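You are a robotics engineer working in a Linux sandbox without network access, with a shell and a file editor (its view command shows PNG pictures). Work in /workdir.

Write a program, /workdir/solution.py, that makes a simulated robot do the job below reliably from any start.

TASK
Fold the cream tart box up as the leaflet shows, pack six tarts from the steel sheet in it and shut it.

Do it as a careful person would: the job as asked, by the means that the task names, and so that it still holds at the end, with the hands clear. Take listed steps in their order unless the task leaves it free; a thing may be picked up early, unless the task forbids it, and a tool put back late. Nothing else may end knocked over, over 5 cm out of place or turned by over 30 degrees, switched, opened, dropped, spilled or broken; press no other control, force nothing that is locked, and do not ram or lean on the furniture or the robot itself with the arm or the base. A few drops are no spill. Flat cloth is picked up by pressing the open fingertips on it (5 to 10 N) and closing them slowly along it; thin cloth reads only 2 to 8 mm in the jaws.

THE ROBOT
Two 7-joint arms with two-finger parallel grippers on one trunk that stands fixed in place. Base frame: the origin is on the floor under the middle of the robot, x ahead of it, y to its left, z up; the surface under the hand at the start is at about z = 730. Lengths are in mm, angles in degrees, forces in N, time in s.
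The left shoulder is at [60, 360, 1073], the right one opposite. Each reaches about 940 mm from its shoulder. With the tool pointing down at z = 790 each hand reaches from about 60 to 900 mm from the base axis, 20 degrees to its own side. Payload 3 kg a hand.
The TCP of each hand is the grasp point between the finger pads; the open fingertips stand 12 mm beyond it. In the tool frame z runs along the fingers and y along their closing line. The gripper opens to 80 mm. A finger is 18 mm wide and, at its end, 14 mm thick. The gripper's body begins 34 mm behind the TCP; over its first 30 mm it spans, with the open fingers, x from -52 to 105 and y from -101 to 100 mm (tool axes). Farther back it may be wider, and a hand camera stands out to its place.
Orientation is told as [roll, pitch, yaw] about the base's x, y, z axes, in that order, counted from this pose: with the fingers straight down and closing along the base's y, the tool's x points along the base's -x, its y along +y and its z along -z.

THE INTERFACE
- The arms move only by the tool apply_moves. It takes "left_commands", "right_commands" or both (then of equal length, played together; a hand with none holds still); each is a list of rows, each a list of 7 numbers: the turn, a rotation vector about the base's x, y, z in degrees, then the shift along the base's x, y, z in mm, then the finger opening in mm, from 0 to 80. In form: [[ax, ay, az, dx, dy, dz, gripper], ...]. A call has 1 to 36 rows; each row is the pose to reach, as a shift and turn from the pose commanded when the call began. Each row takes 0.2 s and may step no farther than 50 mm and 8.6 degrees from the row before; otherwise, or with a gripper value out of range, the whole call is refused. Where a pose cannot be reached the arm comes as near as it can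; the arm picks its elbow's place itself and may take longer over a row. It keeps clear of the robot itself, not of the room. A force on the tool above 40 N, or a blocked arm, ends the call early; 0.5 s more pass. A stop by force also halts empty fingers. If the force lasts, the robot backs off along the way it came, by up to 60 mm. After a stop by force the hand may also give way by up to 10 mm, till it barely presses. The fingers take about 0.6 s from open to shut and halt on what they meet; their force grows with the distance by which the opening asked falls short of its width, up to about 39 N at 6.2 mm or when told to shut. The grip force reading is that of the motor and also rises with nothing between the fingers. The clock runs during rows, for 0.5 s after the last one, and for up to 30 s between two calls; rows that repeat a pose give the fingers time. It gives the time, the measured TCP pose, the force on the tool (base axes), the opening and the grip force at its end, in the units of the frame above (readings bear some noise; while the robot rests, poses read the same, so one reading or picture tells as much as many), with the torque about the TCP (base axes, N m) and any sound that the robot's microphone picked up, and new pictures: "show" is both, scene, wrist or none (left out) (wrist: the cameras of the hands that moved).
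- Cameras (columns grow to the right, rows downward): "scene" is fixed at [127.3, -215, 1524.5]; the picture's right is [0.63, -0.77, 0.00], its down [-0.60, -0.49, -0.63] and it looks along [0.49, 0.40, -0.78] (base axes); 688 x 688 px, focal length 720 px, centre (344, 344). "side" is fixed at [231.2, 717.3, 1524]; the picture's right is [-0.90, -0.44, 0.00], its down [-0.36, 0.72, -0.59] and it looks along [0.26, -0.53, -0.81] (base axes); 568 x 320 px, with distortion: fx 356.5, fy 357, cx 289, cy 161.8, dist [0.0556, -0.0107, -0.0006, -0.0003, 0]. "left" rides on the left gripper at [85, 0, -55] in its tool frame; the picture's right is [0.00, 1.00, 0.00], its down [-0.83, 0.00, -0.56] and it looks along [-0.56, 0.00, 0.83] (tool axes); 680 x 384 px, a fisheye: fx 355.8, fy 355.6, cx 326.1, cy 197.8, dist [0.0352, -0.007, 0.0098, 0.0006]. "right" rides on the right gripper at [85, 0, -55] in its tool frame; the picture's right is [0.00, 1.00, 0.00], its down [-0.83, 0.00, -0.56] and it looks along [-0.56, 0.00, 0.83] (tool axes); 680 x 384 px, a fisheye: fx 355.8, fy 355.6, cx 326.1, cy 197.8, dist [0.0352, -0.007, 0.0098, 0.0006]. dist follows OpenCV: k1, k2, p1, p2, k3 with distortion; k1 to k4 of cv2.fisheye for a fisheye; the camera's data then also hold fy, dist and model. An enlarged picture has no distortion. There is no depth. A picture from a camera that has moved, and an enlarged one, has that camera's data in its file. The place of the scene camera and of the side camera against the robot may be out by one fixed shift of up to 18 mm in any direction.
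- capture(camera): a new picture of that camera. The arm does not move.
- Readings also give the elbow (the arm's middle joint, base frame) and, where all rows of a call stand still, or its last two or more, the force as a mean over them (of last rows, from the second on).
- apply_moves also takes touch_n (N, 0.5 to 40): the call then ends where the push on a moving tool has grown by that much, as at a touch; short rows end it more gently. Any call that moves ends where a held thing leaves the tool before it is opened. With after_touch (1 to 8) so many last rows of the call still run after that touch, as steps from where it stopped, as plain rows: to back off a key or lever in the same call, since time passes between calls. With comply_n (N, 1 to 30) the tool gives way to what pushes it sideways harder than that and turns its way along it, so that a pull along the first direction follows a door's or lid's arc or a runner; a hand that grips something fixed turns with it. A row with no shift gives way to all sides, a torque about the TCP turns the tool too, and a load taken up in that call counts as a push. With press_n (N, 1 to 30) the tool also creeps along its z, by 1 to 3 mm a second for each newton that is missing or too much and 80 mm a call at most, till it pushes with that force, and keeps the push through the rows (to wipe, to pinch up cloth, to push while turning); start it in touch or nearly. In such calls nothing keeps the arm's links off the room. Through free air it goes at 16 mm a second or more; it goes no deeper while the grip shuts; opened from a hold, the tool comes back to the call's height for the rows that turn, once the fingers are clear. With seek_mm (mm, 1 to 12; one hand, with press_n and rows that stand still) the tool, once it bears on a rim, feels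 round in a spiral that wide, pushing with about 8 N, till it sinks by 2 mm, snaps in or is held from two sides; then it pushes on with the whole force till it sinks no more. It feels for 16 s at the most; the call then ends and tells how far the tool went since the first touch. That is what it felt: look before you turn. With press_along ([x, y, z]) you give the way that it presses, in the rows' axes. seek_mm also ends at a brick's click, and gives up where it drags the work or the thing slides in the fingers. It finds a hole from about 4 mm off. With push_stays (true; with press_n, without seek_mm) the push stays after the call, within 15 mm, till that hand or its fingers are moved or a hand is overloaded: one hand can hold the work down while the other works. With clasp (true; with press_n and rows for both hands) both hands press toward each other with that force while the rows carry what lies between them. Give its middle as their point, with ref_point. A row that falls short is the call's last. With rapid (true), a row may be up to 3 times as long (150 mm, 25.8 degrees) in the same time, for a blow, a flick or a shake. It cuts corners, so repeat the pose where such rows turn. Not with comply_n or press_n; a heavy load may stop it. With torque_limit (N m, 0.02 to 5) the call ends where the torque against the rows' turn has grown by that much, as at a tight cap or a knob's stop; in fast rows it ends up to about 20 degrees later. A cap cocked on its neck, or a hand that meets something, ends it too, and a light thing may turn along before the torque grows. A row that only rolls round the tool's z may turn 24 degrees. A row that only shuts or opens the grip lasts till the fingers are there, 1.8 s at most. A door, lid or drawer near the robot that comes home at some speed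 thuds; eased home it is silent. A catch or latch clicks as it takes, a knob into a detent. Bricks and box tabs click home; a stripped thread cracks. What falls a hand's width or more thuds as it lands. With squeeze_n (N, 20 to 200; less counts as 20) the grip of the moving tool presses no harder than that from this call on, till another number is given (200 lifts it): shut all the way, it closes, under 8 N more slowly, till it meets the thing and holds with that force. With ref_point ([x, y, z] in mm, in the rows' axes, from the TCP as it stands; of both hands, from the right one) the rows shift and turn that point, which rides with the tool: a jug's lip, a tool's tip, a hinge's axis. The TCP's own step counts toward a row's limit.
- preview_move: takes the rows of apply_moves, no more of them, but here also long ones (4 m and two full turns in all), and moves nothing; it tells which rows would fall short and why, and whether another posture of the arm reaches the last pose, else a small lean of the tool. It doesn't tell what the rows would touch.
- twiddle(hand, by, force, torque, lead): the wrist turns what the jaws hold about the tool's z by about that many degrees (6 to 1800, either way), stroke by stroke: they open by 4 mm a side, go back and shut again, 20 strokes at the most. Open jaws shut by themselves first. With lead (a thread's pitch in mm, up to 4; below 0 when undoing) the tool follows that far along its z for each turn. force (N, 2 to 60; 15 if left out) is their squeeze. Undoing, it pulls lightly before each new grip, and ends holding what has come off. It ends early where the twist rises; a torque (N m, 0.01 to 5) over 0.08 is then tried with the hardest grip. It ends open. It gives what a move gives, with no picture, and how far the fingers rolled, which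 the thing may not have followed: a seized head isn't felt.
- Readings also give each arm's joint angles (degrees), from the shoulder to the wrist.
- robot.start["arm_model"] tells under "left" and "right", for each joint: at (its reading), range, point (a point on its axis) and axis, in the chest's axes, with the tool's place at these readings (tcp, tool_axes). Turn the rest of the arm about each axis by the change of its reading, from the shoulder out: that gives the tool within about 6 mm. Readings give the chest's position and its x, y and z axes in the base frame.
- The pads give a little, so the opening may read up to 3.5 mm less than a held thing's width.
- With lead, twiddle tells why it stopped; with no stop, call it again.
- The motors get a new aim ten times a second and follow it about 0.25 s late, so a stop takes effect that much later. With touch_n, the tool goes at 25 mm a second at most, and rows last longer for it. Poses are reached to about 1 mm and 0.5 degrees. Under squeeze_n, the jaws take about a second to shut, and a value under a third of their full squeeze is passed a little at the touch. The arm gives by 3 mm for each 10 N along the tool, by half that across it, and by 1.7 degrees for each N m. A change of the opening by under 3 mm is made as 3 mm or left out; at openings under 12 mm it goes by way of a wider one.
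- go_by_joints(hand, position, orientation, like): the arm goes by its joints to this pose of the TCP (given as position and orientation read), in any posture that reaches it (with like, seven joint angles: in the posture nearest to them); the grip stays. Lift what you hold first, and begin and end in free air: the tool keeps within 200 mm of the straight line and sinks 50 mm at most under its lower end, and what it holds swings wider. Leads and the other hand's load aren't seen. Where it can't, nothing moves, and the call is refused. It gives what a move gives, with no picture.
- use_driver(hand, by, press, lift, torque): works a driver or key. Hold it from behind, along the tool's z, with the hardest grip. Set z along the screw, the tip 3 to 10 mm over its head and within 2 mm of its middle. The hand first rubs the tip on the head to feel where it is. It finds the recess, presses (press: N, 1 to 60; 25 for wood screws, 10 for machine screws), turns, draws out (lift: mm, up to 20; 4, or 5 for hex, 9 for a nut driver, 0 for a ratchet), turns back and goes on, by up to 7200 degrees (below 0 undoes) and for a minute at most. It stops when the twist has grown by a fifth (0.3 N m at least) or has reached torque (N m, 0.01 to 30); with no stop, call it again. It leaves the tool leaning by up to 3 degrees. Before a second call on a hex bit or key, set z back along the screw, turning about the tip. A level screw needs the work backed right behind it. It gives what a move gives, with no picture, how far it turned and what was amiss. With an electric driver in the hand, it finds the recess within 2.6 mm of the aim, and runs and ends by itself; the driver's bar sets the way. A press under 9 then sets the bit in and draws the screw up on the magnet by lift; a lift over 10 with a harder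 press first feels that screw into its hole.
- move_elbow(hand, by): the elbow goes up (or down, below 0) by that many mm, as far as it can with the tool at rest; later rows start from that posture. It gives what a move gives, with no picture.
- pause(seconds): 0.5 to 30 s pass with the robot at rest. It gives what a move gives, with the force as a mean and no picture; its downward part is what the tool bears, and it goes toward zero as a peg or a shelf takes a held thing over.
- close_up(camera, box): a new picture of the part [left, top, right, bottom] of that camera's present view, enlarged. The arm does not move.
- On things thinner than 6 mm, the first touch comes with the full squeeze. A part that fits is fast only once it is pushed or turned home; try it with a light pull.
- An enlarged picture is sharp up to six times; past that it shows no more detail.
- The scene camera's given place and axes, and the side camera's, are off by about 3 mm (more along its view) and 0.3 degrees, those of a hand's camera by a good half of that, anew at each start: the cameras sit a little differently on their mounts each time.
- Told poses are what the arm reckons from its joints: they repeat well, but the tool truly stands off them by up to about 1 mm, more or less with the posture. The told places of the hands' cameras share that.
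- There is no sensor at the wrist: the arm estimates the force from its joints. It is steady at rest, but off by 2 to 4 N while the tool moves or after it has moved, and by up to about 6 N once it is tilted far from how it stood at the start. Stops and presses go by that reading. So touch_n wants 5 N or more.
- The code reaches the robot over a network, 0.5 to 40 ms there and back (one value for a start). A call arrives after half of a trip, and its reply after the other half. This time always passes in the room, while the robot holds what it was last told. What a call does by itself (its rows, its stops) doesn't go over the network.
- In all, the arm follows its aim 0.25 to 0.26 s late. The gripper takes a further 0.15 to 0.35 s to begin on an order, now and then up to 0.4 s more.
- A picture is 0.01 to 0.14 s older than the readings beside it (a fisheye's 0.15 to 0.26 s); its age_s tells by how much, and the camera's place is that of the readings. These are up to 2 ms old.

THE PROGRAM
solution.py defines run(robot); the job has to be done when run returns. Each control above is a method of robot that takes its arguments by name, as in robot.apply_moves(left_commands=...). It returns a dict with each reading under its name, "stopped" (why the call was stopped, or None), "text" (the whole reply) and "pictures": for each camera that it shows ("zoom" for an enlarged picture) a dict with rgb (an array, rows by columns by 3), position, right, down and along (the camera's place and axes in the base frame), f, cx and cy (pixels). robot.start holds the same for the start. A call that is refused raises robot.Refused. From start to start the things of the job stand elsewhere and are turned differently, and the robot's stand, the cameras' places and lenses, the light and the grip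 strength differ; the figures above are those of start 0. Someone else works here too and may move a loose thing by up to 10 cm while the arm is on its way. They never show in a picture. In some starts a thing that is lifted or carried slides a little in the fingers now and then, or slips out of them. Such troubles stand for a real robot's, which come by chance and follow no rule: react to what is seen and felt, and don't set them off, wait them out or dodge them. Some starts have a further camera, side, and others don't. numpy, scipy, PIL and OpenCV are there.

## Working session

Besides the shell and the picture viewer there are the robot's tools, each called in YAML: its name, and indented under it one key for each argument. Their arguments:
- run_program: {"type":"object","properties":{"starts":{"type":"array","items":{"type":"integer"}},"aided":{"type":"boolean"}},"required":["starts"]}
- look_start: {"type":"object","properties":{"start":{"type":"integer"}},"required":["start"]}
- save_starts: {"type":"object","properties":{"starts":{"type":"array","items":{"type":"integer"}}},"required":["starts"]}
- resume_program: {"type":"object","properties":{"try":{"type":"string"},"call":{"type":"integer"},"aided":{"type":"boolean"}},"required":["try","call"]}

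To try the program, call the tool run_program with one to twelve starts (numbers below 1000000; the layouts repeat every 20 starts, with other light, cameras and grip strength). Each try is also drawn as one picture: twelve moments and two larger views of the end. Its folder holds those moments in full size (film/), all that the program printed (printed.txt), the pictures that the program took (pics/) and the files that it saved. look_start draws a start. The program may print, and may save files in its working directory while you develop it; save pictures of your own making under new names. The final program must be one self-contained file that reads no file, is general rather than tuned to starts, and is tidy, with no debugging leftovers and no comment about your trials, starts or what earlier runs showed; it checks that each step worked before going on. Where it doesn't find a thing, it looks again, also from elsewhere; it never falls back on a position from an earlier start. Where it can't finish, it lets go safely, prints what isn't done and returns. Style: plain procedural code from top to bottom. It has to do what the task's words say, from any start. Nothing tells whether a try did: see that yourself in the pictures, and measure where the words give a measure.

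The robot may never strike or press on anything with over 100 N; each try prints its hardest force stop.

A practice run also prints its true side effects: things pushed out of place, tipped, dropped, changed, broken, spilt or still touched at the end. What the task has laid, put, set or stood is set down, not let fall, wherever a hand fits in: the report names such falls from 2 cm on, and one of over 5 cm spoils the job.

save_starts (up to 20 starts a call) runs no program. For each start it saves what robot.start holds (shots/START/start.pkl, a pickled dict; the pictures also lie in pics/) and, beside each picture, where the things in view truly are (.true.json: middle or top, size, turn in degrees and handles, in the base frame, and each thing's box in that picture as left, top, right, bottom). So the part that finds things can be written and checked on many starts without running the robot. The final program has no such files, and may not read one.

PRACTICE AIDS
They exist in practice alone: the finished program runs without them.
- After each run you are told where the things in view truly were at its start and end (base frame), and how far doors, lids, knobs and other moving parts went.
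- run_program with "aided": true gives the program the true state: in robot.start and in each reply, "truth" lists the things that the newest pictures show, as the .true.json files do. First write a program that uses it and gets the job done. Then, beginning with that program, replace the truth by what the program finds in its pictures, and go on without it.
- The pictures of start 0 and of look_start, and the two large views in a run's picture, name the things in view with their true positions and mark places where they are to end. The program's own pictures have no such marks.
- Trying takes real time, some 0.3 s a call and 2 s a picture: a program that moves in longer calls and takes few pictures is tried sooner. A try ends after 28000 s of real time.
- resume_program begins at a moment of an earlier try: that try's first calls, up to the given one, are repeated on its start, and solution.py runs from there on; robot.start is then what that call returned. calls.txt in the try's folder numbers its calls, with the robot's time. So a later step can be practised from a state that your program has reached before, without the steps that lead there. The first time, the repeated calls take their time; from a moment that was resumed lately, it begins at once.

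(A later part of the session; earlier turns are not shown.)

```bash
cd /workdir && cat src/a_motion.py
```

```text
"""Fold the cream tart box as the leaflet shows, pack six tarts in it and shut it.

The hand cameras track a hinged model of the box by its outline against the blue mat. Each crease
is over-bent and held, because card springs back, while the other hand pins the box down.

Box frame: the origin is on the table under the middle of the base, y points to the lid, z up.
A hand pose is (TCP, tool axes as columns, finger opening). Lengths are in mm, angles in degrees.
"""
import re
from contextlib import suppress

import cv2
import numpy as np
from scipy.optimize import least_squares
from scipy.sparse import csr_matrix
from scipy.sparse.csgraph import dijkstra
from scipy.spatial.transform import Rotation

X, Y, Z = np.eye(3)
HANDS = ('left', 'right')
OTHER = {'left': 'right', 'right': 'left'}
SIDE = {'left': 1, 'right': -1}
TOOL_DOWN = np.diag([-1.0, 1.0, -1.0])
TABLE = 730.0
CARD = 2.9
TIP = (0, 0, 12)
TIP_FRONT = (-9, 0, 12)
TIP_BACK = (9, 0, 12)
WRIST = (0, 0, -207)

S = {}


class Trouble(Exception):
    """A step did not go as planned and may be tried again."""


class Unfinished(Exception):
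    """The job cannot be finished."""


# ---------------------------------------------------------------- geometry

def unit(v):
    return np.asarray(v, float) / np.linalg.norm(v)


def rot(axis, degrees):
    return cv2.Rodrigues(unit(axis) * np.radians(degrees))[0]


def sin(degrees):
    return np.sin(np.radians(degrees))


def cos(degrees):
    return np.cos(np.radians(degrees))


def wrapped(degrees):
    return (degrees + 180) % 360 - 180


def leaning(camera_side, lean=0):
    """Tool axes with the fingers down, the camera on the given side and the hand leaning to it."""
    side = unit(camera_side)
    z = -side * sin(lean) - Z * cos(lean)
    x = side * cos(lean) - Z * sin(lean)
    return np.stack([x, np.cross(z, x), z], 1)


def to_world(points, box=None):
    box = box or S['box']
    return np.asarray(points, float) @ rot(Z, box['yaw']).T + [box['x'], box['y'], TABLE]


def to_box(points, box=None):
    box = box or S['box']
    return (np.asarray(points, float) - [box['x'], box['y'], TABLE]) @ rot(Z, box['yaw'])


def at(place, axes, opening, point=TIP):
    """The hand pose that puts a point of the tool on a place."""
    return np.asarray(place, float) - axes @ np.asarray(point, float), axes, opening


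def raised(pose, by):
    return pose[0] + Z * by, pose[1], pose[2]


def opened(pose, opening):
    return pose[0], pose[1], opening


def world(pose, box=None):
    """A hand pose of the box frame in the base frame."""
    box = box or S['box']
    return to_world(pose[0], box), rot(Z, box['yaw']) @ pose[1], pose[2]


def above(x, y, height, yaw, opening=80):
    """A pose in the base frame with the fingers down and their tips at a height over the table."""
    return np.array([x, y, TABLE + height + TIP[2]]), rot(Z, yaw) @ TOOL_DOWN, opening


# ---------------------------------------------------------------- moving the arms

def reading(hand, name):
    return np.array(S['reply'][hand + '_' + name], float)


def measured(hand):
    turn = Rotation.from_euler('xyz', reading(hand, 'orientation'), degrees=True).as_matrix()
    return reading(hand, 'position'), turn @ TOOL_DOWN


def tip_height(hand):
    position, axes = measured(hand)
    return (position + axes @ TIP)[2] - TABLE


def box_force(hand):
    return reading(hand, 'contact_force') @ rot(Z, S['box']['yaw'])


def sync(*hands):
    """Count further rows from where the hands are measured to be."""
    for hand in hands:
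        S['aim'][hand] = measured(hand) + (S['aim'][hand][2],)


def rows_through(ways, mm, degrees):
    """Rows in small steps through each hand's poses, with the hands passing their poses together."""
    rows = {hand: [S['aim'][hand]] for hand in ways}
    for index in range(max(len(poses) for poses in ways.values())):
        legs = {hand: (rows[hand][-1], poses[min(index, len(poses) - 1)]) for hand, poses in ways.items()}
        turns = {hand: Rotation.from_matrix(b[1] @ a[1].T).as_rotvec() for hand, (a, b) in legs.items()}
        steps = max(max(np.linalg.norm(b[0] - a[0]) / mm, np.degrees(np.linalg.norm(turns[hand])) / degrees)
                    for hand, (a, b) in legs.items())
        count = max(1, int(np.ceil(steps - 1e-6)))
        for hand, (a, b) in legs.items():
            rows[hand] += [(a[0] + (b[0] - a[0]) * t, Rotation.from_rotvec(turns[hand] * t).as_matrix() @ a[1],
                            a[2] + (b[2] - a[2]) * t) for t in np.arange(1, count + 1) / count]
    return {hand: poses[1:] for hand, poses in rows.items()}


def move_both(ways, mm=40, degrees=8, soft=0, **options):
    """Move each given hand through its poses. Raises Trouble where the robot stops or falls short.

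    The robot may stop for a lost thing where card or pastry only gives in the grip: soft such stops are passed over.
    """
    rows = rows_through(ways, mm, degrees)
    for first in range(0, max(len(poses) for poses in rows.values()), 36):
        commands = {}
        for hand in rows:
            origin, axes, _ = S['aim'][hand]
            commands[hand + '_commands'] = [
                np.r_[Rotation.from_matrix(a @ axes.T).as_rotvec(degrees=True), p - origin, np.clip(g, 0, 80)].tolist()
                for p, a, g in rows[hand][first:first + 36]]
            S['aim'][hand] = rows[hand][first:first + 36][-1]
        reply = S['reply'] = S['robot'].apply_moves(**commands, **options)
        S['clicks'] += sum(line.count('click') for line in reply['text'].splitlines() if line.startswith('heard'))
        if reply['stopped'] or any(np.linalg.norm(measured(hand)[0] - S['aim'][hand][0]) > 20 for hand in rows):
            loss = re.search(r'row (\d+).*left the tool', reply['stopped'] or '')
            rest = {hand: rows.get(hand, [])[first + int(loss[1]) - 1:] or [S['aim'][hand]] for hand in HANDS if loss}
            sync(*HANDS)
            if loss and soft:
                return move_both(rest, mm, degrees, soft - 1, **options)
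            raise Trouble(reply['stopped'] or 'a hand fell short of its aim')


def move(hand, poses, **options):
    move_both({hand: poses}, **options)


def work(hand, poses, **options):
    """Move a hand through poses of the box frame."""
    move(hand, [world(pose) for pose in poses], **options)


def pause(seconds):
    S['reply'] = S['robot'].pause(seconds=seconds)


def bearing_of(hand, position):
    x, y, _ = position - S['shoulder'][hand]
    return np.degrees(np.arctan2(y, x))


def yaw_of(hand, pose):
    """The hand's turn about the vertical, counted within the range of its wrist."""
    middle = bearing_of(hand, pose[0]) - 45 * SIDE[hand]
    return middle + wrapped(np.degrees(np.arctan2(-pose[1][1, 0], -pose[1][0, 0])) - middle)


def arm_at(hand, joints):
    """The TCP, the tool axes, the elbow and the forearm's swing at these joint angles.

    The swing tells how far the forearm stands round the hand, outward from the side that faces the shoulder.
    """
    model = S['arms'][hand]
    points = np.array(list(model['point']) + [model['tcp']], float)
    axes = np.array(model['axis'], float)
    tool = np.array(model['tool_axes'], float).T
    for i in range(7):
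        turn = rot(axes[i], joints[i] - model['at'][i])
        points[i + 1:] = (points[i + 1:] - points[i]) @ turn.T + points[i]
        axes[i + 1:] = axes[i + 1:] @ turn.T
        tool = turn @ tool
    shoulder, forearm = (points[[0, 5]] - points[7] - tool @ WRIST) @ [1, 1j, 0]
    return points[7] + S['chest'], tool, points[3] + S['chest'], SIDE[hand] * np.angle(shoulder / forearm, deg=True)


def forearm_swing(hand):
    return arm_at(hand, reading(hand, 'joint angles'))[3]


def set_posture(hand, swing=0):
    """High over the table, give the arm a plain posture with this swing, as far as the wall lets it."""
    if abs(forearm_swing(hand) - swing) < 6 and abs(reading(hand, 'joint angles')[2]) < 25:
        return
    position, axes, opening = S['aim'][hand]
    low, high = np.array(S['arms'][hand]['range'], float).T
    bearing = bearing_of(hand, position)
    guess = [-SIDE[hand] * bearing, 25, 0, 120, 0, 40, SIDE[hand] * (yaw_of(hand, S['aim'][hand]) - bearing)]

    def misfit(joints):
        tcp, tool, elbow, now = arm_at(hand, joints)
        return np.r_[3 * (tcp - position), 900 * Rotation.from_matrix(tool @ axes.T).as_rotvec(), now - swing,
                     max(0, elbow[1] + 175 - S.get('wall', 650)), 0.03 * joints[2]]

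    joints = least_squares(misfit, np.clip(guess, low + 1, high - 1), bounds=(low, high), xtol=1e-4).x
    orientation = Rotation.from_matrix(axes @ TOOL_DOWN).as_euler('xyz', degrees=True)
    try:
        S['reply'] = S['robot'].go_by_joints(hand=hand, position=position.tolist(),
                                             orientation=orientation.tolist(), like=joints.tolist())
    except S['robot'].Refused:
        return
    sync(hand)


def route(hand, goal, height):
    """Up to a height, across with the wrist turning inside its range, and down to the goal."""
    start = S['aim'][hand]
    up, down = (raised(pose, max(0, TABLE + height + TIP[2] - pose[0][2])) for pose in (start, goal))
    first, last = yaw_of(hand, start), yaw_of(hand, goal)
    across = [(up[0] + (down[0] - up[0]) * t, rot(Z, first + (last - first) * t) @ TOOL_DOWN, goal[2]) for t in (1 / 3, 2 / 3)]
    return [up, *across, down, goal, goal, goal]


def go(goals, height=90):
    """Bring hands to their goals through free air, with the fingertips at least this high on the way."""
    move_both({hand: route(hand, goal, height) for hand, goal in goals.items()})
    sync(*goals)
```

```bash
cd /workdir && cat src/c_plan.py
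```

```text
# ---------------------------------------------------------------- where there is room to work

HAND_BODY = np.array([(x, y, -34) for x in (-32, 32) for y in (-101, 0, 101)]
                     + [(105, -18, -40), (105, 18, -40), (-52, 0, -40)], float)
STAND_FRONT, STAND_TOP = 165.0, 740.0
ORIGIN = {'x': 0.0, 'y': 0.0, 'yaw': 0.0}


def leaflet_distance(points):
    x, y, yaw = S['leaflet']
    dx, dy, height = points[..., 0] - x, points[..., 1] - y, points[..., 2] - TABLE
    depth, across = dx * cos(yaw) + dy * sin(yaw), dy * cos(yaw) - dx * sin(yaw)
    return np.maximum(np.maximum(height * sin(20) - depth * cos(20), abs(across) - 210), height - 265)


def sheet_distance(points):
    (x, y), (length, width), yaw = S['sheet']
    dx, dy = points[..., 0] - x, points[..., 1] - y
    along, across = dx * cos(yaw) + dy * sin(yaw), dy * cos(yaw) - dx * sin(yaw)
    return np.maximum(np.maximum(abs(along) - length / 2, abs(across) - width / 2) - 46, (points[..., 2] - TABLE - S['sheet top']) * 3)


def clearance(points):
    """How far sets of points keep from the leaflet, the sheet with its tarts and the wall."""
    return np.minimum(np.minimum(leaflet_distance(points), sheet_distance(points)), S['wall'] - points[..., 1]).min(-1)


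def placed(points, places):
    """Points of the box frame in the base frame, for each of many places (x, y, yaw) of the box."""
    points = np.asarray(points, np.float32)
    x, y, yaw = np.asarray(places, np.float32).T[..., None]
    c, s = cos(yaw), sin(yaw)
    return np.stack(np.broadcast_arrays(x + points[:, 0] * c - points[:, 1] * s,
                                        y + points[:, 0] * s + points[:, 1] * c, points[:, 2] + TABLE), -1)


def box_margin(places):
    """Room around the box as it is folded now, with its base well on the table."""
    corners = np.vstack(list(panel_corners({**S['box'], **ORIGIN}).values()))
    hull = cv2.convexHull(corners[:, :2].astype(np.float32))[:, 0]
    rim = np.vstack([np.linspace(a, b, int(np.linalg.norm(b - a) / 60) + 1, endpoint=False)
                     for a, b in zip(hull, np.roll(hull, -1, 0))])
    points = placed(np.c_[rim, np.zeros(len(rim))], places)
    on_table = placed([(0, 0, 0), (0, 70, 0)], places)[..., 0].min(1) - S['edge'] - 35
    return np.min([clearance(points), points[..., 0].min(1) - STAND_FRONT, on_table], 0)


def hand_margin(hand, pose, places):
    """Room and reach for a hand at a pose of the box frame."""
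    tcp, axes, opening = pose
    fingers = [(0, side * (opening / 2 + 14), TIP[2]) for side in (-1, 1)]
    points = placed(tcp + np.vstack([fingers, HAND_BODY]) @ axes.T, places)
    arm = placed([tcp + axes @ WRIST], places)[:, 0, :2] - S['shoulder'][hand][:2]
    reach = np.hypot(*arm.T)
    twist = np.degrees(np.arctan2(-axes[1, 0], -axes[0, 0]) - np.arctan2(arm[:, 1], arm[:, 0]))
    margins = [clearance(points), np.maximum(points[..., 0] - STAND_FRONT, 3 * (points[..., 2] - STAND_TOP - 10)).min(1) - 20,
               790 - reach, reach - 275, 145 - abs(wrapped(twist + np.asarray(places)[:, 2] + 45 * SIDE[hand]))]
    if (tcp + axes @ TIP)[2] < 5:
        margins.append(points[:, :2, 0].min(1) - S['edge'])
    return np.min(margins, 0)


def wrists(stance, places):
    return [placed([stance[hand][0] + stance[hand][1] @ WRIST], places)[:, 0, :2] for hand in HANDS]


def wrists_apart(stance, places):
    """Room between the right wrist and the housing of the left one, which stands out back and to the right."""
    left, right = (wrist @ [1, 1j] for wrist in wrists(stance, places))
    left_back, right_back = (np.exp(1j * np.angle(S['shoulder'][hand] @ [1, 1j, 0] - wrist))
                             for hand, wrist in zip(HANDS, (left, right)))
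    across = np.min([abs(left + left_back * housing - right - right_back * back)
                     for housing in (88 + 30j, 88 + 90j) for back in (0, 44, 88)], 0)
    return np.hypot(across, (stance['left'][0][2] - stance['right'][0][2]) / 2) - 95


def arms_margin(stance, places):
    """Both arms have room where the wrists keep apart, or where the left forearm is free to swing outward."""
    left = wrists(stance, places)[0]
    to_swing = np.minimum(S['wall'] - np.minimum(left[:, 1] + 315, 745), np.hypot(*(left - S['shoulder']['left'][:2]).T) - 335)
    return np.maximum(wrists_apart(stance, places), to_swing)


def work_margin(stances, places):
    """The least room that the box and the hands have at each place. A stance gives a pose for one or both hands."""
    hands = [hand_margin(hand, pose, places) for stance in stances for hand, pose in stance.items()]
    return np.min([box_margin(places), *hands], 0)


def box_place():
    return np.array([S['box'][name] for name in PLACE])


def lattice(low, high, steps):
    return np.stack(np.meshgrid(*[np.arange(a, b + 1, s) for a, b, s in zip(low, high, steps)], indexing='ij'), -1)


def step_margin(stances, yaws, places):
    """Room for a step whose stances suit the arms best while the box's turn lies in a range."""
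    yaw = np.asarray(places)[:, 2]
    arms = [arms_margin(stance, places) for stance in stances if len(stance) == 2]
    return np.min([work_margin(stances, places), 20 + 1.5 * np.minimum(yaw - yaws[0], yaws[1] - yaw), *arms], 0)


def best_place(stances, later, yaws):
    """A near place with room for the stances, if possible also for the later ones, and how much room that is."""
    places = lattice((S['edge'] + 40, -40, yaws[0] - 15), (S['edge'] + 400, 400, yaws[1] + 15), (15, 15, 5)).reshape(-1, 3)
    for _ in range(2):
        margins = step_margin(stances, yaws, places)
        near_best = margins > min(margins.max(), 20) - 20
        places, margins = places[near_best], margins[near_best]
        worth = (np.minimum(margins, 20) + 0.5 * np.clip(work_margin(later, places), -20, 25)
                 - 0.015 * np.linalg.norm((places - box_place()) * [1, 1, 3], axis=1))
        place, margin = places[worth.argmax()], margins[worth.argmax()]
        places = place + lattice((-15, -15, -4), (15, 15, 4), (3, 3, 1)).reshape(-1, 3)
    return place, margin


def plan_path(goal, stances):
    """Closely spaced places from the box's own to the goal, along the way that has the most room."""
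    start, steps = box_place(), np.array([10, 10, 4.0])
    low = np.minimum(start, goal) - [110, 110, 12]
    places = lattice(low, np.maximum(start, goal) + [110, 110, 12], steps)
    index = np.arange(places[..., 0].size).reshape(places.shape[:3])
    places = places.reshape(-1, 3)
    cost = 1 + (np.maximum(0, 22 - work_margin(stances, places)) / 6) ** 2
    sources, targets, weights = [], [], []
    for step in list(np.ndindex(3, 3, 3))[:13]:
        step = np.array(step) - 1
        a = index[tuple(slice(max(0, -d), n - max(0, d)) for d, n in zip(step, index.shape))].ravel()
        b = index[tuple(slice(max(0, d), n - max(0, -d)) for d, n in zip(step, index.shape))].ravel()
        sources.append(a)
        targets.append(b)
        weights.append(np.linalg.norm(step) * (cost[a] + cost[b]))
    graph = csr_matrix((np.concatenate(weights), (np.concatenate(sources), np.concatenate(targets))), (len(places),) * 2)
    first, last = (index[tuple(np.round((p - low) / steps).astype(int))] for p in (start, goal))
    toward_goal = dijkstra(graph, directed=False, indices=last, return_predecessors=True)[1]
    nodes = [first]
    while nodes[-1] != last:
        nodes.append(toward_goal[nodes[-1]])
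    path = np.vstack([start, places[nodes[1:-1]], goal])
    for _ in range(3):
        path[1:-1] = (path[:-2] + 2 * path[1:-1] + path[2:]) / 4
    return path
```

```bash
cd /workdir && cat src/d_look.py
```

```text
# ---------------------------------------------------------------- keeping track of the box

def parked(hand):
    return above(370, min(S.get('wall', 650) - 155, 600), 340, -90) if hand == 'left' else above(420, -170, 290, 90)


def let_go():
    """Free both hands from whatever they touch and lift them clear. A pinning hand holds the card down till last."""
    for _ in range(3):
        pinning, S['pinning'] = S['pinning'], None
        ways = {}
        for hand in HANDS:
            position, axes, opening = S['aim'][hand]
            gap = S['reply'][hand + '_finger_gap']
            loose = position, axes, min(gap + 24, 80) if S['reply'][hand + '_finger_force'] > 1 else opening
            rise = max(0, 90 - tip_height(hand))
            ways[hand] = [loose] * 4 + [raised(loose, rise / 5), raised(loose, rise)]
        with suppress(Trouble):
            if pinning:
                move(pinning, [raised((*measured(pinning), 80), CARD - 3 - tip_height(pinning))], mm=2)
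                move(OTHER[pinning], ways.pop(OTHER[pinning]), mm=15)
            return move_both(ways, mm=15)


def homeward(hand, position):
    return unit((S['shoulder'][hand] - position) * [1, 1, 0])


def draw_back(hand):
    """Take a hand up and toward its own shoulder, and from there to its parking place."""
    position, axes, opening = S['aim'][hand]
    move(hand, [(position + homeward(hand, position) * back + Z * max(0, height - tip_height(hand)), axes, opening)
                for back, height in ((20, 160), (70, 240))])
    go({hand: parked(hand)}, 280)
    set_posture(hand)


def lift_to(goals):
    """Bring hands to goals high over the table, one by one where they are in each other's way."""
    for order in ((), HANDS, HANDS[::-1], HANDS):
        try:
            for hand in order:
                draw_back(hand)
            go(goals, 280 if order else 200)
            break
        except Trouble as trouble:
            print('On lifting the hands:', trouble)
            let_go()
    else:
        raise Unfinished('the hands cannot be lifted clear')
    for hand in goals:
        set_posture(hand)


def overview():
    """A picture of the box from each hand, high on either side of it."""
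    corners = np.vstack(list(panel_corners(S['box']).values()))
    x, y, _ = (corners.min(0) + corners.max(0)) / 2
    x, y = np.clip(x, 380, 560), np.clip(y, 0, 340)
    lift_to({'left': above(x, y + 135, 280, -90), 'right': above(x, y - 135, 280, 90)})
    S['views'] = [snap(hand) for hand in HANDS]
    return S['views']


def distance_moved(a, b):
    return np.linalg.norm((to_world([(0, -100, 0), (0, 200, 0)], a) - to_world([(0, -100, 0), (0, 200, 0)], b)), axis=1).max()


def sprung_hinges(box):
    """The creases that have been bent and stand at whatever angle they have sprung back to."""
    walls = ['left side', 'right side', 'front wall', 'wall top', 'inner wall'] if box.get('inner wall', 0) < 90 else []
    return [name for name in walls + ['left wing', 'right wing', 'tuck', 'back wall', 'lid'] if box.get(name, 0) > 3]


def rated_fit(views, guess):
    """The box fitted from a guess: how well the pictures bear it out, whether that is enough, and the box."""
    box, agreeing, spread = fit(views, guess, sprung_hinges(guess), (10, 6, 4, 3))
    doubt = contradiction(views, box)
    return agreeing * (1 - 2 * doubt), agreeing > 60 and spread < 1.5 and doubt < 0.15, box


def locate(choices=({},)):
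    """Look where the box is and which of several sets of hinge angles it has. Gives how far it has moved."""
    before = S['box']
    for span in (0, 24, 60, 60):
        views = overview()
        expected = {**before, **choices[0]}
        found = search(views, expected, before['yaw'] + np.arange(-span, span + 1, 4)) if span else expected
        places = [before, fit(views, found)[0]]
        guesses = [scan_hinges(views, place, choices) for place in places]
        if span:
            guesses += [{**place, **choice} for place in places for choice in choices]
        _, enough, S['box'] = max((rated_fit(views, guess) for guess in guesses), key=lambda rating: rating[0])
        if enough:
            return distance_moved(before, S['box'])
        if not span:
            S['box'] = before
    raise Unfinished('the box cannot be made out')


def confirm_place():
    """Make sure from where the hands are that the box is still where it was seen."""
    views = [snap(hand) for hand in HANDS]
    box, _, spread = fit(views, S['box'], sprung_hinges(S['box']))
    doubted = S.pop('doubted', None)
    confirmed = doubted and distance_moved(doubted, S['box']) < 3
    if not confirmed and (distance_moved(box, S['box']) > 5 + 3 * min(spread, 4) or contradiction(views, box) > 0.35):
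        S['doubted'] = S['box']
        raise Trouble('the box seems to have moved')


def hover(stance, height=200, ahead=()):
    """Bring hands to poses just over the box and make sure that it has not moved.

    Where the stances ahead bring the wrists close, the left forearm is first swung out of the right hand's way.
    """
    if any(wrists_apart(coming, [box_place()])[0] < 20 for coming in ahead):
        position, axes, opening = world(raised(stance['right'], 65))
        aside = position + 90 * homeward('right', position), axes, opening
        go({'left': world(raised(stance['left'], 65)), 'right': aside}, height)
        set_posture('left', 44)
        height = 130
    go({hand: world(pose) for hand, pose in stance.items()}, height)
    confirm_place()


def gather_tarts(views):
    """The tarts that the views show, each from the camera that is most nearly over it."""
    sightings = [(np.linalg.norm(tart - view['position'][:2]), tuple(tart)) for view in views for tart in find_tarts(view)]
    tarts = []
    for distance, tart in sorted(sightings):
        if distance < 420 and all(np.linalg.norm(other - tart) > 30 for other in tarts):
            tarts.append(np.array(tart))
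    return tarts


def survey():
    """Find the flat blank, the tarts and the bounds of the table, and calibrate the hand cameras on the blank."""
    views = [view_of(hand, S['robot'].start['pictures'][hand]) for hand in HANDS if hand in S['robot'].start['pictures']]
    for x, apart in ((480, 0), (400, -70), (540, 50)):
        lift_to({'left': above(x, 420 + apart, 290, -90), 'right': above(x, -150 - apart, 290, 90)})
        fresh = [snap(hand) for hand in HANDS]
        S['box'] = fit(fresh, search(fresh, ORIGIN, np.arange(-180, 180, 5)))[0]
        if contradiction(fresh, S['box']) < 0.3:
            break
    else:
        raise Unfinished('the blank is not to be seen')
    for _ in range(3):
        blank = overview()
        x, y, _ = to_world((0, 60, 0))
        x = np.clip(x - 70, 370, 480)
        lift_to({'left': above(x, min(y + 130, 480), 280, -10), 'right': above(x, y - 150, 280, 20)})
        blank += [snap(hand) for hand in HANDS]
        box = calibrate(blank, fit(blank, S['box'])[0])
        if contradiction(blank, box) < 0.1:
            break
        S['mount'] = {hand: np.zeros(7) for hand in HANDS}
        S['box'] = fit(blank[2:], search(blank[2:], box, box['yaw'] + np.arange(-40, 41, 4)))[0]
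    S['box'] = box
    views += fresh + blank
    for x, y in ((420, -100), (560, -100), (480, 150)):
        if len(gather_tarts(views)) >= 6:
            break
        lift_to({'left': parked('left'), 'right': above(x, y, 280, 90)})
        views.append(snap('right'))
    tarts = gather_tarts(views)
    if len(tarts) < 4:
        raise Unfinished('the tarts are not to be seen')
    S['sheet'] = cv2.minAreaRect(np.float32(tarts))
    S['sheet top'] = 26
    read_table(views)


# ---------------------------------------------------------------- moving the box

def on_card(x, y, camera_side):
    return at((x, y, CARD), leaning(camera_side), 14)


def on_side(hand, z=16, opening=None, y=20):
    """Astride the side wall that is nearer to the hand."""
    if opening is None:
        opening = 36 if S['box'].get(hand + ' side', 0) > 70 else 80
    return at((92 * SIDE[hand], y, z), leaning(Y * SIDE[hand]), opening)


SLIDE_GRIPS = [{'left': on_card(*left, left_side), 'right': on_card(*right, right_side)}
               for left, right in (((118, 100), (-118, -103)), ((118, 100), (-20, -150)), ((20, 200), (20, -150)),
                                   ((40, 100), (-118, -103)), ((-20, 100), (-20, -150)))
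               for left_side in (X, Y) for right_side in (-X, -Y)]


def along_path(pose, path):
    return [world(pose, dict(zip(PLACE, place))) for place in path]


def slide(goal):
    """Slide the flat blank to a place under the fingertips of both hands."""
    line = np.linspace(box_place(), goal, 6)
    grip = max(SLIDE_GRIPS, key=lambda g: min(work_margin([g], line).min(), 15))
    path = plan_path(goal, [grip])
    hover({hand: raised(pose, 70) for hand, pose in grip.items()})
    move_both({hand: [world(raised(pose, 4))] for hand, pose in grip.items()}, mm=15)
    move_both({hand: [world(raised(pose, -2.5))] for hand, pose in grip.items()}, mm=1.8)
    move_both({hand: along_path(raised(pose, -2.5), path) for hand, pose in grip.items()}, mm=6, degrees=1.2)
    S['box'] = {**S['box'], **dict(zip(PLACE, goal))}
    move_both({hand: [world(raised(pose, z)) for z in (4, 12, 80)] for hand, pose in grip.items()})


def pinch_side(hand, y=20):
    work(hand, [on_side(hand, y=y)], mm=15)
    work(hand, [on_side(hand, opening=0, y=y)] * 5, squeeze_n=25)
    if S['reply'][hand + '_finger_gap'] < 0.8:
        raise Trouble('the side wall is not between the fingers')


def release_side(hand, y=20):
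    work(hand, [on_side(hand, opening=0, y=y)] + [on_side(hand, y=y)] * 4 + [on_side(hand, 90, y=y)], mm=20)


def carry(goal, hands):
    """Take the box by a side wall and lead it over the table to a place."""
    line = np.linspace(box_place(), goal, 6)
    hand = max(hands, key=lambda h: hand_margin(h, on_side(h), line).min())
    path = plan_path(goal, [{hand: on_side(hand)}])
    lift_to({OTHER[hand]: parked(OTHER[hand])})
    hover({hand: on_side(hand, 75)})
    pinch_side(hand)
    move(hand, along_path(on_side(hand, 17.5, 0), path), mm=12, degrees=4)
    S['box'] = {**S['box'], **dict(zip(PLACE, goal))}
    release_side(hand)


def make_room(stances, later, yaws):
    """Move the box, if need be, to where the hands have room for their stances."""
    for attempt in range(5):
        goal, best = best_place(stances, later, yaws)
        if step_margin(stances, yaws, [box_place()])[0] >= min(best - 5, 4) - 2 * attempt:
            return
        upright = [hand for hand in HANDS if S['box'].get(hand + ' side', 0) > 36]
        if upright:
            carry(goal, upright)
        else:
            slide(goal)
        locate()
```

```bash
cd /workdir && cat src/e_fold.py
```

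```text
# ---------------------------------------------------------------- folding

def press_down(hand, pin, newtons=24):
    """Pin the card to the table."""
    work(hand, [raised(pin, 3)], mm=15)
    S['pinning'] = hand
    idle = reading(hand, 'contact_force')[2]
    depth = 0.29 * newtons
    work(hand, [raised(pin, -depth)], mm=2.1)
    force = max(reading(hand, 'contact_force')[2] - idle, 1)
    work(hand, [raised(pin, -depth * np.clip(newtons / force, 1, 2))], mm=2.1)
    S['pinned at'] = measured(hand)[0]


def follow_pin(hand):
    """Allow for the card having slid as far as the pinning hand has given way."""
    (dx, dy, _), S['pinned at'] = measured(hand)[0] - S['pinned at'], measured(hand)[0]
    S['box'] = {**S['box'], 'x': S['box']['x'] + dx, 'y': S['box']['y'] + dy}


def lift_off(hand, pin):
    """Take the pinning hand off the card and raise both hands clear of it."""
    work(hand, [raised(pin, 4)], mm=4)
    S['pinning'] = None
    let_go()


def skim_height(hand, pose, gap):
    """Feel for the table under a pose of height 0. Gives the aim at which the fingertips clear it by a gap."""
    work(hand, [raised(pose, 2.5)], mm=15)
    work(hand, [raised(pose, -2.2)], mm=0.7)
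    z = tip_height(hand) + gap
    work(hand, [raised(pose, z)] * 3)
    return 2 * z - tip_height(hand)


def push_edge(hand, pose, out):
    """From a pose at an edge, push on it with about 17 N. Gives how far the aim then lies beyond the edge."""
    idle = box_force(hand) @ out
    for depth in (7, 9, 11, 13):
        work(hand, [(pose[0] - out * depth, *pose[1:])], mm=2.2)
        if box_force(hand) @ out - idle > 15:
            break
    return depth


def flap(name, hand, crease, out, length, opening, top, hold, pin):
    """A flap that one hand bends to an angle and holds there for some seconds, while the other pins the card."""
    return {'name': name, 'hand': hand, 'crease': np.array([*crease, 0.0]), 'out': out, 'length': length,
            'opening': opening, 'top': top, 'hold': hold, 'pin': pin}


def pin_at(x, y, camera_side):
    return at((x, y, CARD), leaning(camera_side), 80)


SIDES = [flap(hand + ' side', hand, (91.5 * s, 25 * s), X * s, 45, 60, 147, 20, pin_at(-62 * s, -40 * s, -X * s))
         for hand, s in (('right', -1), ('left', 1))]
WINGS = [flap(hand + ' wing', hand, (86.6 * s, 205), X * s, 37, 36, 155, 12, pin_at(-58 * s, 205, -X * s))
         for hand, s in (('left', 1), ('right', -1))]
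TUCK = flap('tuck', 'left', (0, 264.5), Y, 36.5, 60, 116, 12, at((0, 133, CARD), leaning(-Y, 20), 80, TIP_BACK))
BACK = flap('back wall', 'left', (0, 76.5), Y, 188, 60, 90, 8, on_side('right', 12, 0, -25))


def by_flap(part, distance, z, lean=0):
    """The inner edges of the fingertips at a distance out from a flap's crease and at a height."""
    return at(part['crease'] + part['out'] * distance + Z * z, leaning(part['out'], lean), part['opening'], TIP_FRONT)


def under_flap(part, angle, overlap=9):
    """The fingers behind the edge of a flap that stands at an angle."""
    lean = min(15, 178 - angle)
    slope, length = max(angle, 90 - lean), part['length']
    if angle < 90:
        overlap = min(overlap, (length * sin(angle) - 2 - 18 * sin(lean)) / sin(slope))
    return by_flap(part, length * cos(angle) + CARD / 2 * sin(angle) - overlap * cos(slope),
                   length * sin(angle) + CARD / 2 * (1 - cos(angle)) - overlap * sin(slope), lean)


def flap_stances(part):
    poses = [by_flap(part, part['length'] + 5, 0), by_flap(part, part['length'] + 5, 7, 15),
             under_flap(part, 90), under_flap(part, part['top'])]
    return [{part['hand']: pose, OTHER[part['hand']]: part['pin']} for pose in poses]


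def fold_flap(part):
    """Push on the flap's edge and lift it by friction, get under it, bend it well over and hold it."""
    hand, pinning, length = part['hand'], OTHER[part['hand']], part['length']
    hover({hand: by_flap(part, length + 5, 75), pinning: raised(part['pin'], 72)}, ahead=flap_stances(part))
    press_down(pinning, part['pin'])
    z = skim_height(hand, by_flap(part, length + 5, 0), 0.7)
    depth = push_edge(hand, by_flap(part, length, z), part['out'])
    work(hand, [by_flap(part, length * cos(angle) - depth, z + length * sin(angle), min(15, 2.3 * angle))
                for angle in np.r_[1, 2.5, 4, 6, 8, 11:56:4, 55, 55, 55, 55, 55]])
    work(hand, [by_flap(part, length * cos(angle) + out, length * sin(angle), 15) for angle, out in ((48, -5), (42, 2), (30, 8))]
         + [by_flap(part, length + 7, 7, 15)], mm=5)
    follow_pin(pinning)
    work(hand, [by_flap(part, length - 3, 6.5, 15)], mm=3)
    work(hand, [under_flap(part, angle) for angle in np.r_[24:61:4, np.linspace(67, part['top'], 13)]])
    pause(part['hold'])
    work(hand, [under_flap(part, angle) for angle in np.linspace(part['top'] - 10, 70, 8)]
         + [by_flap(part, 22, 45, 8), by_flap(part, 26, 75)])
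    lift_off(pinning, part['pin'])


def ear(side, end, hand, pin):
    return {'name': f'{side} {end} ear', 'hand': hand, 'x': SIDE[side], 'y': 1 if end == 'back' else -1, 'pin': pin}


EARS = [ear('right', 'back', 'right', pin_at(68, 170, X)), ear('left', 'back', 'left', pin_at(-64, -107, -X)),
        ear('right', 'front', 'right', pin_at(64, 170, X)), ear('left', 'front', 'right', pin_at(64, 170, X))]


# An ear's angle, and how far in from the side and out from the ear's crease the fingertips then are.
EAR_WAY = np.array([(-25, -25, 45), (-10, -20.4, 59), (6, -5, 59.4), (25, 9, 55), (48, 22, 46), (62, 27, 39), (74, 31.5, 32.7),
                    (86, 33.5, 26), (105, 32.5, 17.8), (120, 29, 11.5), (135, 23.5, 6.1), (143, 20.5, 3.7)]).T


def behind_ear(part, angle, z=14):
    """The nearly shut fingers behind an ear that is turned in by an angle."""
    inward, outward = (np.interp(angle, EAR_WAY[0], way) for way in EAR_WAY[1:])
    axes = leaning(-X, -part['x'] * np.interp(angle, [50, 90], [20, 0]))
    return at((part['x'] * (91.5 - inward), part['y'] * (73.5 + outward), z), axes, 4)


def ear_stances(part):
    return [{part['hand']: behind_ear(part, angle), OTHER[part['hand']]: part['pin']} for angle in (-15, 10, 50, 90, 138)]


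def fold_ear(part):
    hand, pinning = part['hand'], OTHER[part['hand']]
    hover({hand: behind_ear(part, -25, 80), pinning: raised(part['pin'], 72)}, ahead=ear_stances(part))
    press_down(pinning, part['pin'], 16)
    work(hand, [behind_ear(part, -25)], mm=15)
    work(hand, [behind_ear(part, angle) for angle in np.r_[-10:138:10, 138]])
    pause(8)
    work(hand, [behind_ear(part, angle) for angle in np.r_[125:62:-15, 62]] + [behind_ear(part, 62, 75)])
    lift_off(pinning, part['pin'])


FRONT_PIN = pin_at(55, 92, X)
FRONT_CREASE, FRONT_EDGE = -76.5, -170.2


def by_front(x, y, z, lean=0, opening=38):
    """The outer face of the finger that is nearer to the box, at its tip."""
    return at((x, y, z), rot(X, lean) @ leaning(-X), opening, (0, opening / 2 + 14, TIP[2]))


def front_stances():
    poses = [by_front(-18, FRONT_EDGE - 8, 0, 0, 14), by_front(-68, FRONT_EDGE - 14, 5.5), by_front(-68, -38, 10)]
    return [{'left': FRONT_PIN, 'right': pose} for pose in poses]


def lift_front_edge():
    z = skim_height('right', by_front(-18, FRONT_EDGE - 4, 0, 0, 14), 0.6)
    radius = FRONT_CREASE - FRONT_EDGE - push_edge('right', by_front(-18, FRONT_EDGE, z, 0, 14), -Y)
    work('right', [by_front(-18, FRONT_CREASE - np.sqrt(radius ** 2 - h ** 2), z + h, min(10, 1.8 * h), 14)
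                   for h in (0.7, 2, 3.5, 5.5, 8, 11, 14, 18, 22, 26, 30, 35, 40, 45, 50)])
    work('right', [by_front(-18, FRONT_CREASE - np.sqrt(93.8 ** 2 - h ** 2), h - 9, 10, 14) for h in (45, 35, 25)]
         + [by_front(-18, FRONT_EDGE - 8, 6, 10, 14)], mm=8)


def rolling(wall, curl):
    """The fingertip near the inner wall's end, with the front wall at an angle and the rest curled in by another."""
    return by_front(-68, FRONT_CREASE - 45.2 * cos(wall) - 40 * cos(wall + curl) - CARD / 2 * sin(wall + curl),
                    1.5 + 45.2 * sin(wall) + 40 * sin(wall + curl) - CARD / 2 * cos(wall + curl), 10)


def propping(wall):
    """The rear finger behind the front wall at an angle, with the other finger over the curled inner wall."""
    place = (-68, FRONT_CREASE - 38 * cos(wall) - CARD / 2 * sin(wall), 1.5 + 38 * sin(wall))
    return at(place, rot(X, 10 + 0.7 * (90 - wall)) @ leaning(-X), 38, (0, -19, TIP[2]))


def rolling_way(curl):
    """Poses that raise the front wall and turn the inner wall down, from as far as it is curled already."""
    down = [(h, np.interp(h, [15, 37], [0, 10])) for h in (53, 49, 45, 41, 37, 33, 29, 25, 20, 15, 10)]
    if curl > 90:
        return ([raised(propping(42), 45)] + [propping(a) for a in range(42, 91, 6)]
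                + [by_front(-68, np.interp(h, [25, 45], [-36, -28]), h, lean) for h, lean in down[2:]])
    outside = by_front(-68, FRONT_EDGE - 14, 5.5)
    if curl < 15:
        up = [by_front(-68, FRONT_CREASE - 96.5 * cos(a) - CARD / 2 * sin(a) + 1.5, max(5.5, 96.5 * sin(a) - 9.5),
                       np.interp(a, [10, 30], [0, 10])) for a in np.r_[6:51:4, 55:91:5]]
    else:
        up = [rolling(a, min(curl, 70)) for a in np.linspace(10, 90, 17)]
    return ([opened(outside, 14), outside, outside] + up + [rolling(90, a) for a in np.arange(7.5, 76, 7.5) if a > curl]
            + [by_front(-68, -38.5, h, lean) for h, lean in down])


def pinching(y, z, opening):
    return at((-68, y, z), leaning(-X), opening)


def roll_front():
    """Raise the front wall, roll the inner wall over the ears, pinch it shut and stroke its tabs down into the slots."""
    box = S['box']
    hover({'right': by_front(-18, FRONT_EDGE - 14, 80, 0, 14), 'left': raised(FRONT_PIN, 75)}, ahead=front_stances())
    press_down('left', FRONT_PIN)
    if box.get('front wall', 0) < 20:
        lift_front_edge()
    work('right', rolling_way(box.get('wall top', 0) + box.get('inner wall', 0)), mm=15, soft=2)
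    work('right', [pinching(-65.5, 10, 25)] * 4, soft=2, squeeze_n=200)
    for z in (10, 12, 14, 16, 18, 18):
        gap = S['reply']['right_finger_gap']
        if gap > 14:
            work('right', [pinching(-79.8 + gap / 2, z, gap - 7)] * 4, soft=2)
    work('right', [pinching(-73.5, 16, 0)] * 4, soft=2)
    work('right', [pinching(-73.5, 15, 7.5)] * 3, soft=2)
    work('right', [pinching(-73.5, 3.5, 7.5)], mm=1.5, soft=2)
    work('right', [pinching(-74, 6, 30)] * 4 + [pinching(-74, 25, 30)], mm=15)
    lift_off('left', FRONT_PIN)


def on_rim(z):
    return at((0, -70, z), leaning(-Y), 80)


def press_front():
    """Press the rolled wall down over both its tabs."""
    hover({'right': on_rim(80)})
    work('right', [on_rim(53)], mm=15)
    work('right', [on_rim(39)] * 3, mm=1.5)
    work('right', [on_rim(53)], mm=4)
    work('right', [on_rim(90)], mm=20)


def back_stances():
    poses = [by_flap(BACK, 215, 0), by_flap(BACK, 203, 12, 15), under_flap(BACK, 90, 15)]
    return [{'left': pose, 'right': BACK['pin']} for pose in poses]


def raise_back():
    """Lift the lid at its far end and swing it up with the back wall, while the other hand holds a side."""
    hover({'left': by_flap(BACK, 215, 75), 'right': on_side('right', 80, y=-25)})
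    pinch_side('right', -25)
    work('right', [BACK['pin']], mm=1.5)
    z = skim_height('left', by_flap(BACK, 215, 0), 1.2)
    work('left', [by_flap(BACK, 194, z)], mm=6)
    work('left', [by_flap(BACK, 185.4, z)], mm=2.2)
    work('left', [by_flap(BACK, 185.4 * cos(angle), z + 185.4 * sin(angle), min(15, 2 * angle))
                  for angle in np.r_[0.4, 1, 2, 3, 4, 6, 8, 10:41:3]])
    work('left', [by_flap(BACK, 185.4 * cos(angle), z + 185.4 * sin(angle), 15) for angle in (35, 30, 25, 20, 15, 10, 6)]
         + [by_flap(BACK, 203, 12, 15)])
    work('left', [under_flap(BACK, angle, 15) for angle in np.r_[8:65:4, 66:91:4]])
    pause(BACK['hold'])
    work('left', [under_flap(BACK, angle, 15) for angle in range(84, 35, -6)] + [by_flap(BACK, 205, 95, 15), by_flap(BACK, 205, 215, 15)])
    release_side('right', -25)
```

```bash
cd /workdir && cat src/f_pack.py src/g_run.py
```

```text
# ---------------------------------------------------------------- packing

TART_SPOTS = [(-47, 27, -45), (0, 27, 45), (47, 27, 45), (-47, -22, 45), (0, -22, 45), (47, -22, 45)]
TART_GRIP = 40


def over_spot(spot, z, opening=TART_GRIP):
    return at((spot[0], spot[1], z), rot(Z, spot[2]) @ leaning(-Y), opening)


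def pack_stances():
    return [{'right': over_spot(spot, 7)} for spot in TART_SPOTS[::2] + TART_SPOTS[-1:]]


def in_box(tart):
    x, y, _ = to_box([*tart, TABLE])
    return abs(x) < 90 and abs(y) < 76


def look_at_tarts():
    """The tarts in the box and those outside it, looked for from further places while some are missing."""
    locate()
    views, (x, y), box = S['views'], S['sheet'][0], S['box']
    for pose in (above(x, y - 70, 250, 90), above(box['x'], box['y'], 220, 90), above(x - 30, y, 280, 0), above(x, y - 170, 280, 90)):
        lift_to({'left': parked('left'), 'right': pose})
        views.append(snap('right'))
        tarts = gather_tarts(views)
        if len(tarts) >= 6:
            break
    return [tart for tart in tarts if in_box(tart)], [tart for tart in tarts if not in_box(tart)]


def finger_outline(pose):
    tcp, axes, opening = pose
    corners = [(across, side * (opening / 2 + out), 0) for across in (-9, 0, 9) for side in (-1, 1) for out in (0, 14)]
    return tcp + corners @ axes.T


def tart_distance(points, tarts):
    """How far points in the base frame keep from the rims of the tarts."""
    return min((np.linalg.norm(points[..., :2] - tart, axis=-1).min() for tart in tarts), default=999) - 21


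def free_spot(inside):
    """An empty spot in the box, shifted as need be so that the tart and the fingers clear the tarts inside."""
    def worth(choice):
        order, dx, dy = choice
        pose = over_spot(np.add(TART_SPOTS[order], (dx, dy, 0)), 7, 45)
        room = min(tart_distance(world(pose)[0], inside) - 21, tart_distance(finger_outline(world(pose)), inside),
                   ((83, 65) - abs(finger_outline(pose)[:, :2] - (0, 2))).min())
        return min(room, 1.5) - 0.02 * np.hypot(dx, dy) - 0.3 * order

    order, dx, dy = max(lattice((0, -14, -14), (5, 14, 14), (1, 2, 2)).reshape(-1, 3), key=worth)
    return np.add(TART_SPOTS[order], (dx, dy, 0))


def next_pick(tarts, wanted):
    """A tart near the box, and a turn of the hand near the wanted one that clears the leaflet, the box and the rest."""
    def worth(choice):
        tart, yaw = choice
        tcp, axes, _ = pose = above(*tart, 9, yaw, 50)
        x, y, _ = to_box(finger_outline(pose)).T
        room = min(leaflet_distance(tcp + HAND_BODY @ axes.T).min() / 2, np.maximum(abs(x) - 98, -83 - y).min() / 2,
                   tart_distance(finger_outline(pose), [other for other in tarts if other is not tart]))
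        return min(room, 8) - 0.02 * abs(yaw - wanted) + 0.07 * tart[1]

    return max(((tart, yaw) for tart in tarts for yaw in np.arange(-15, 166, 7.5)), key=worth)


def with_tart(poses, mm):
    move('right', poses, mm=mm, soft=4)


def pastry_share(view, points):
    return np.mean(sample(view['warmth'], project(camera(view), points), 0) > 1.6)


def tart_is_held():
    """Whether the hand's camera sees pastry where the top of a held tart would be."""
    tcp, axes = measured('right')
    return pastry_share(snap('right'), tcp + lattice((0, -14, 0), (14, 14, 0), (1, 1, 1))[:, :, 0] @ axes.T) > 0.5


def pick_tart(tart, yaw):
    """Look at a tart from close by and take it so lightly that it keeps no dent. Gives the pose where it stood."""
    for _ in range(4):
        go({'right': above(*tart, 45, yaw, 50)}, 70)
        view = snap('right')
        nearest = min(find_tarts(view), key=lambda other: np.linalg.norm(other - tart), default=None)
        if nearest is None or in_box(nearest):
            raise Trouble('the tart is not where it was seen')
        off, tart = np.linalg.norm(nearest - tart), nearest
        if off < 7:
            break
    else:
        raise Trouble('the tart keeps moving')
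    home = above(*tart, 9, yaw, TART_GRIP)
    for side in (-1, 1):
        under_finger = lattice((-11, 26, -1.5), (11, 42, -1.5), (1, 1, 1))[:, :, 0] * (1, side, 1)
        if pastry_share(view, home[0] + under_finger @ home[1].T) > 0.02:
            raise Trouble('another tart lies in the way of the fingers')
    move('right', [opened(raised(home, 24), 50), opened(home, 50)], mm=8)
    for _ in range(3):
        move('right', [opened(home, 50)], squeeze_n=200)
        with_tart([home], 8)
        pause(1.5)
        if TART_GRIP - 2 < S['reply']['right_finger_gap'] < TART_GRIP + 0.2:
            break
    return home


def set_down(pose):
    with_tart([raised(pose, 5), pose], 6)
    move('right', [opened(pose, 45)] * 2)
    move('right', [opened(raised(pose, 68), 45)], mm=15)


def pack_tart(tarts, spot):
    """Carry a tart low over the table and the front wall into the box, or put it back if the box has moved."""
    over = world(over_spot(spot, 58))
    home = pick_tart(*next_pick(tarts, yaw_of('right', over)))
    x, y, _ = to_box(home[0])
    ahead = world(at((np.clip(x, -60, 60), -125, 58), over_spot(spot, 7)[1], TART_GRIP))
    try:
        if y < -125:
            with_tart([raised(home, 28)], 6)
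            with_tart([raised(ahead, -21), ahead], 20)
        else:
            with_tart([raised(home, 49)], 6)
        confirm_place()
        for pose in (over, raised(over, -31), raised(over, -40)):
            if not tart_is_held():
                raise Trouble('the tart has slipped')
            with_tart([pose], 15)
    except Trouble:
        if tart_is_held():
            with_tart([raised(S['aim']['right'], max(0, 58 - tip_height('right'))), raised(home, 49)], 15)
            set_down(home)
        raise
    set_down(raised(over, -51))


# ---------------------------------------------------------------- shutting

def under_lid(angle, overlap):
    """The fingers behind the lid's far end while it swings up, with the back wall lagging behind it."""
    wall, slope = np.interp(angle, [44, 98, 130], [33, 70, 90]), max(angle, 75)
    y = 76.5 + 45 * cos(wall) + 143 * cos(angle) + CARD / 2 * sin(angle) - overlap * cos(slope)
    z = 45 * sin(wall) + 143 * sin(angle) + CARD / 2 * (1 - cos(angle)) - overlap * sin(slope)
    return at((0, y, z), leaning(Y, 15), 60, TIP_FRONT)


def on_lid(ajar, lever, deeper=0):
    """The fingertips on top of the lid, at a distance from its crease, while it is ajar by an angle."""
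    lean = np.interp(ajar, [38, 52], [25, 15])
    over = CARD / 2 + 9 * abs(sin(lean - ajar))
    y, z = 78.7 - lever * cos(ajar) + over * sin(ajar), 46.4 + lever * sin(ajar) + over * cos(ajar)
    return at((0, y, z - deeper), leaning(Y, lean), 60)


def on_front(y, z):
    return at((0, y, z), leaning(-Y, 35), 60)


def by_tuck(y, z, lean=20):
    return at((0, y, z), leaning(-Y, lean), 60, TIP_FRONT)


def shut_stances():
    return [{'left': under_lid(28, 14), 'right': on_front(-78, 43)}, {'left': on_lid(12, 50), 'right': by_tuck(-58, 59)},
            {'right': at((0, -170, 110), leaning(-Y), 60)}]


def shut_lid():
    """Swing the lid over, guide its tuck in behind the front wall and press it home."""
    start = under_lid(28, 14)
    hover({'left': raised(start, 130), 'right': on_front(-78, 75)}, 220)
    work('right', [on_front(-78, 56)], mm=10)
    work('right', [on_front(-78, 43)], mm=1.5)
    work('left', [start], mm=25)
    work('left', [under_lid(angle, np.interp(angle, [70, 100], [14, 20])) for angle in np.r_[32:101:4, 105:126:5]])
    work('left', [on_lid(ajar, np.interp(ajar, [38, 52], [50, 112])) for ajar in range(52, 37, -1)])
    work('right', [on_front(-90, 54), by_tuck(-105, 72, 25)], mm=8)
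    work('left', [on_lid(ajar, 50) for ajar in range(36, 21, -2)])
    work('right', [by_tuck(-88, 73)], mm=8)
    work('right', [by_tuck(-55, 73)], mm=3)
    angles = range(21, 11, -1)
    move_both({'left': [world(on_lid(ajar, 50, 1)) for ajar in angles],
               'right': [world(by_tuck(np.interp(ajar, [12, 21], [-58, -55]), np.interp(ajar, [12, 21], [59, 72]))) for ajar in angles]})
    work('right', [by_tuck(-80, 62)], mm=4)
    work('right', [at((0, -170, 110), leaning(-Y), 60)], mm=20)
    work('left', [on_lid(ajar, 50, 3) for ajar in (10, 8, 6, 4, 2, 0)] + [on_lid(0, 50, 4)])
    pause(10)
    work('left', [on_lid(0, 50, -10)], mm=2)
    work('left', [on_lid(0, 50, -100)], mm=20)


# ---------------------------------------------------------------- the job

TRIES = 6
WALL_YAWS, WING_YAWS, LID_YAWS = (28, 60), (60, 100), (-5, 10)
LOCKED_FRONT = {'front wall': 89, 'wall top': 84, 'inner wall': 95, 'left side': 89, 'right side': 89}


def attempt(stances, later, yaws, action, *arguments):
    """Make room for a step and run it; where it meets trouble, free the hands. Tells whether it ran through."""
    try:
        make_room(stances, later, yaws)
        action(*arguments)
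        return True
    except Trouble as trouble:
        print('Trouble:', trouble)
        let_go()
        return False


def do_flap(part, least, later, yaws):
    name = part['name']
    for _ in range(TRIES):
        through = attempt(flap_stances(part), later, yaws, fold_flap, part)
        locate([{name: angle} for angle in (least + 10, least + 20, least, least - 12, 40, 25, 10, 0)])
        if through and S['box'][name] >= least:
            return
    raise Unfinished(f'the {name} does not stay up')


def do_ear(part, later):
    name = part['name']
    for _ in range(TRIES):
        through = attempt(ear_stances(part), later, WALL_YAWS, fold_ear, part)
        moved = locate([{name: angle} for angle in (82, 40, 20, 0)])
        if through and moved < 12 and S['box'][name] > 60:
            return
    raise Unfinished(f'the {name} is not folded in')


def front_is_up():
    return S['box'].get('front wall') == LOCKED_FRONT['front wall']


def do_front():
    loose = [{'front wall': a, 'wall top': b, 'inner wall': c}
             for a, b, c in ((70, 60, 60), (51, 52, 63), (55, 55, 45), (50, 45, 15), (52, 30, 4), (50, 10, 4), (48, 0, 0),
                             (35, 0, 0), (20, 0, 0), (10, 0, 0), (0, 0, 0))]
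    S['clicks'] = 0
    for _ in range(TRIES):
        if not (S['clicks'] and front_is_up()):
            attempt(front_stances(), [], WALL_YAWS, roll_front)
            locate([LOCKED_FRONT] + loose)
        if front_is_up():
            through = attempt([{'right': on_rim(45)}], [], (-90, 120), press_front)
            locate([LOCKED_FRONT] + loose)
            if through and S['clicks'] and front_is_up():
                return
    raise Unfinished('the front wall is not locked')


def do_back(later):
    for _ in range(TRIES):
        through = attempt(back_stances(), later, LID_YAWS, raise_back)
        locate([{'back wall': angle, 'lid': 4} for angle in (35, 42, 50, 28, 20, 10, 0)])
        if through and S['box']['back wall'] + S['box']['lid'] > 30:
            return
    raise Unfinished('the back wall does not stay up')


def do_tarts():
    spots = []
    for _ in range(14):
        inside, outside = look_at_tarts()
        if len(inside) >= 6:
            S['sheet top'] = 10
            return
        if outside:
            spot = free_spot(inside + [to_world(filled_spot)[:2] for filled_spot in spots])
            if attempt(pack_stances(), shut_stances(), LID_YAWS, pack_tart, outside, spot):
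                spots.append(spot)
    raise Unfinished('not all six tarts are packed')


def do_lid():
    for _ in range(TRIES):
        attempt(shut_stances(), [], LID_YAWS, shut_lid)
        locate([{'back wall': a, 'lid': b} for a, b in ((88, 92), (84, 76), (75, 62), (63, 50), (58, 30), (50, 10), (35, 4))])
        if S['box']['back wall'] + S['box']['lid'] > 172:
            return
    raise Unfinished('the lid is not shut')


def steps():
    walls = [flap_stances(part) for part in SIDES] + [ear_stances(part) for part in EARS] + [front_stances()]
    lid = back_stances() + pack_stances() + shut_stances()
    return ([(survey,)]
            + [(do_flap, part, 70, sum(walls[i + 1:], []), WALL_YAWS) for i, part in enumerate(SIDES)]
            + [(do_ear, part, sum(walls[i + 3:], [])) for i, part in enumerate(EARS)]
            + [(do_front,)]
            + [(do_flap, part, 78, flap_stances(WINGS[1]), WING_YAWS) for part in WINGS]
            + [(do_flap, TUCK, 54, lid, LID_YAWS), (do_back, lid), (do_tarts,), (do_lid,)])


def begin(robot):
    S.update(robot=robot, reply=robot.start, arms=robot.start['arm_model'], chest=np.array(robot.start['chest position']),
             clicks=0, pinning=None, mat={}, mount={hand: np.zeros(7) for hand in HANDS})
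    S['shoulder'] = {hand: S['chest'] + S['arms'][hand]['point'][0] for hand in HANDS}
    S['aim'] = {hand: measured(hand) + (80,) for hand in HANDS}


def run(robot):
    begin(robot)
    try:
        for action, *arguments in steps():
            action(*arguments)
        print('The box is folded, packed and shut.')
    except (Trouble, Unfinished) as reason:
        let_go()
        print('Not done:', reason)
```

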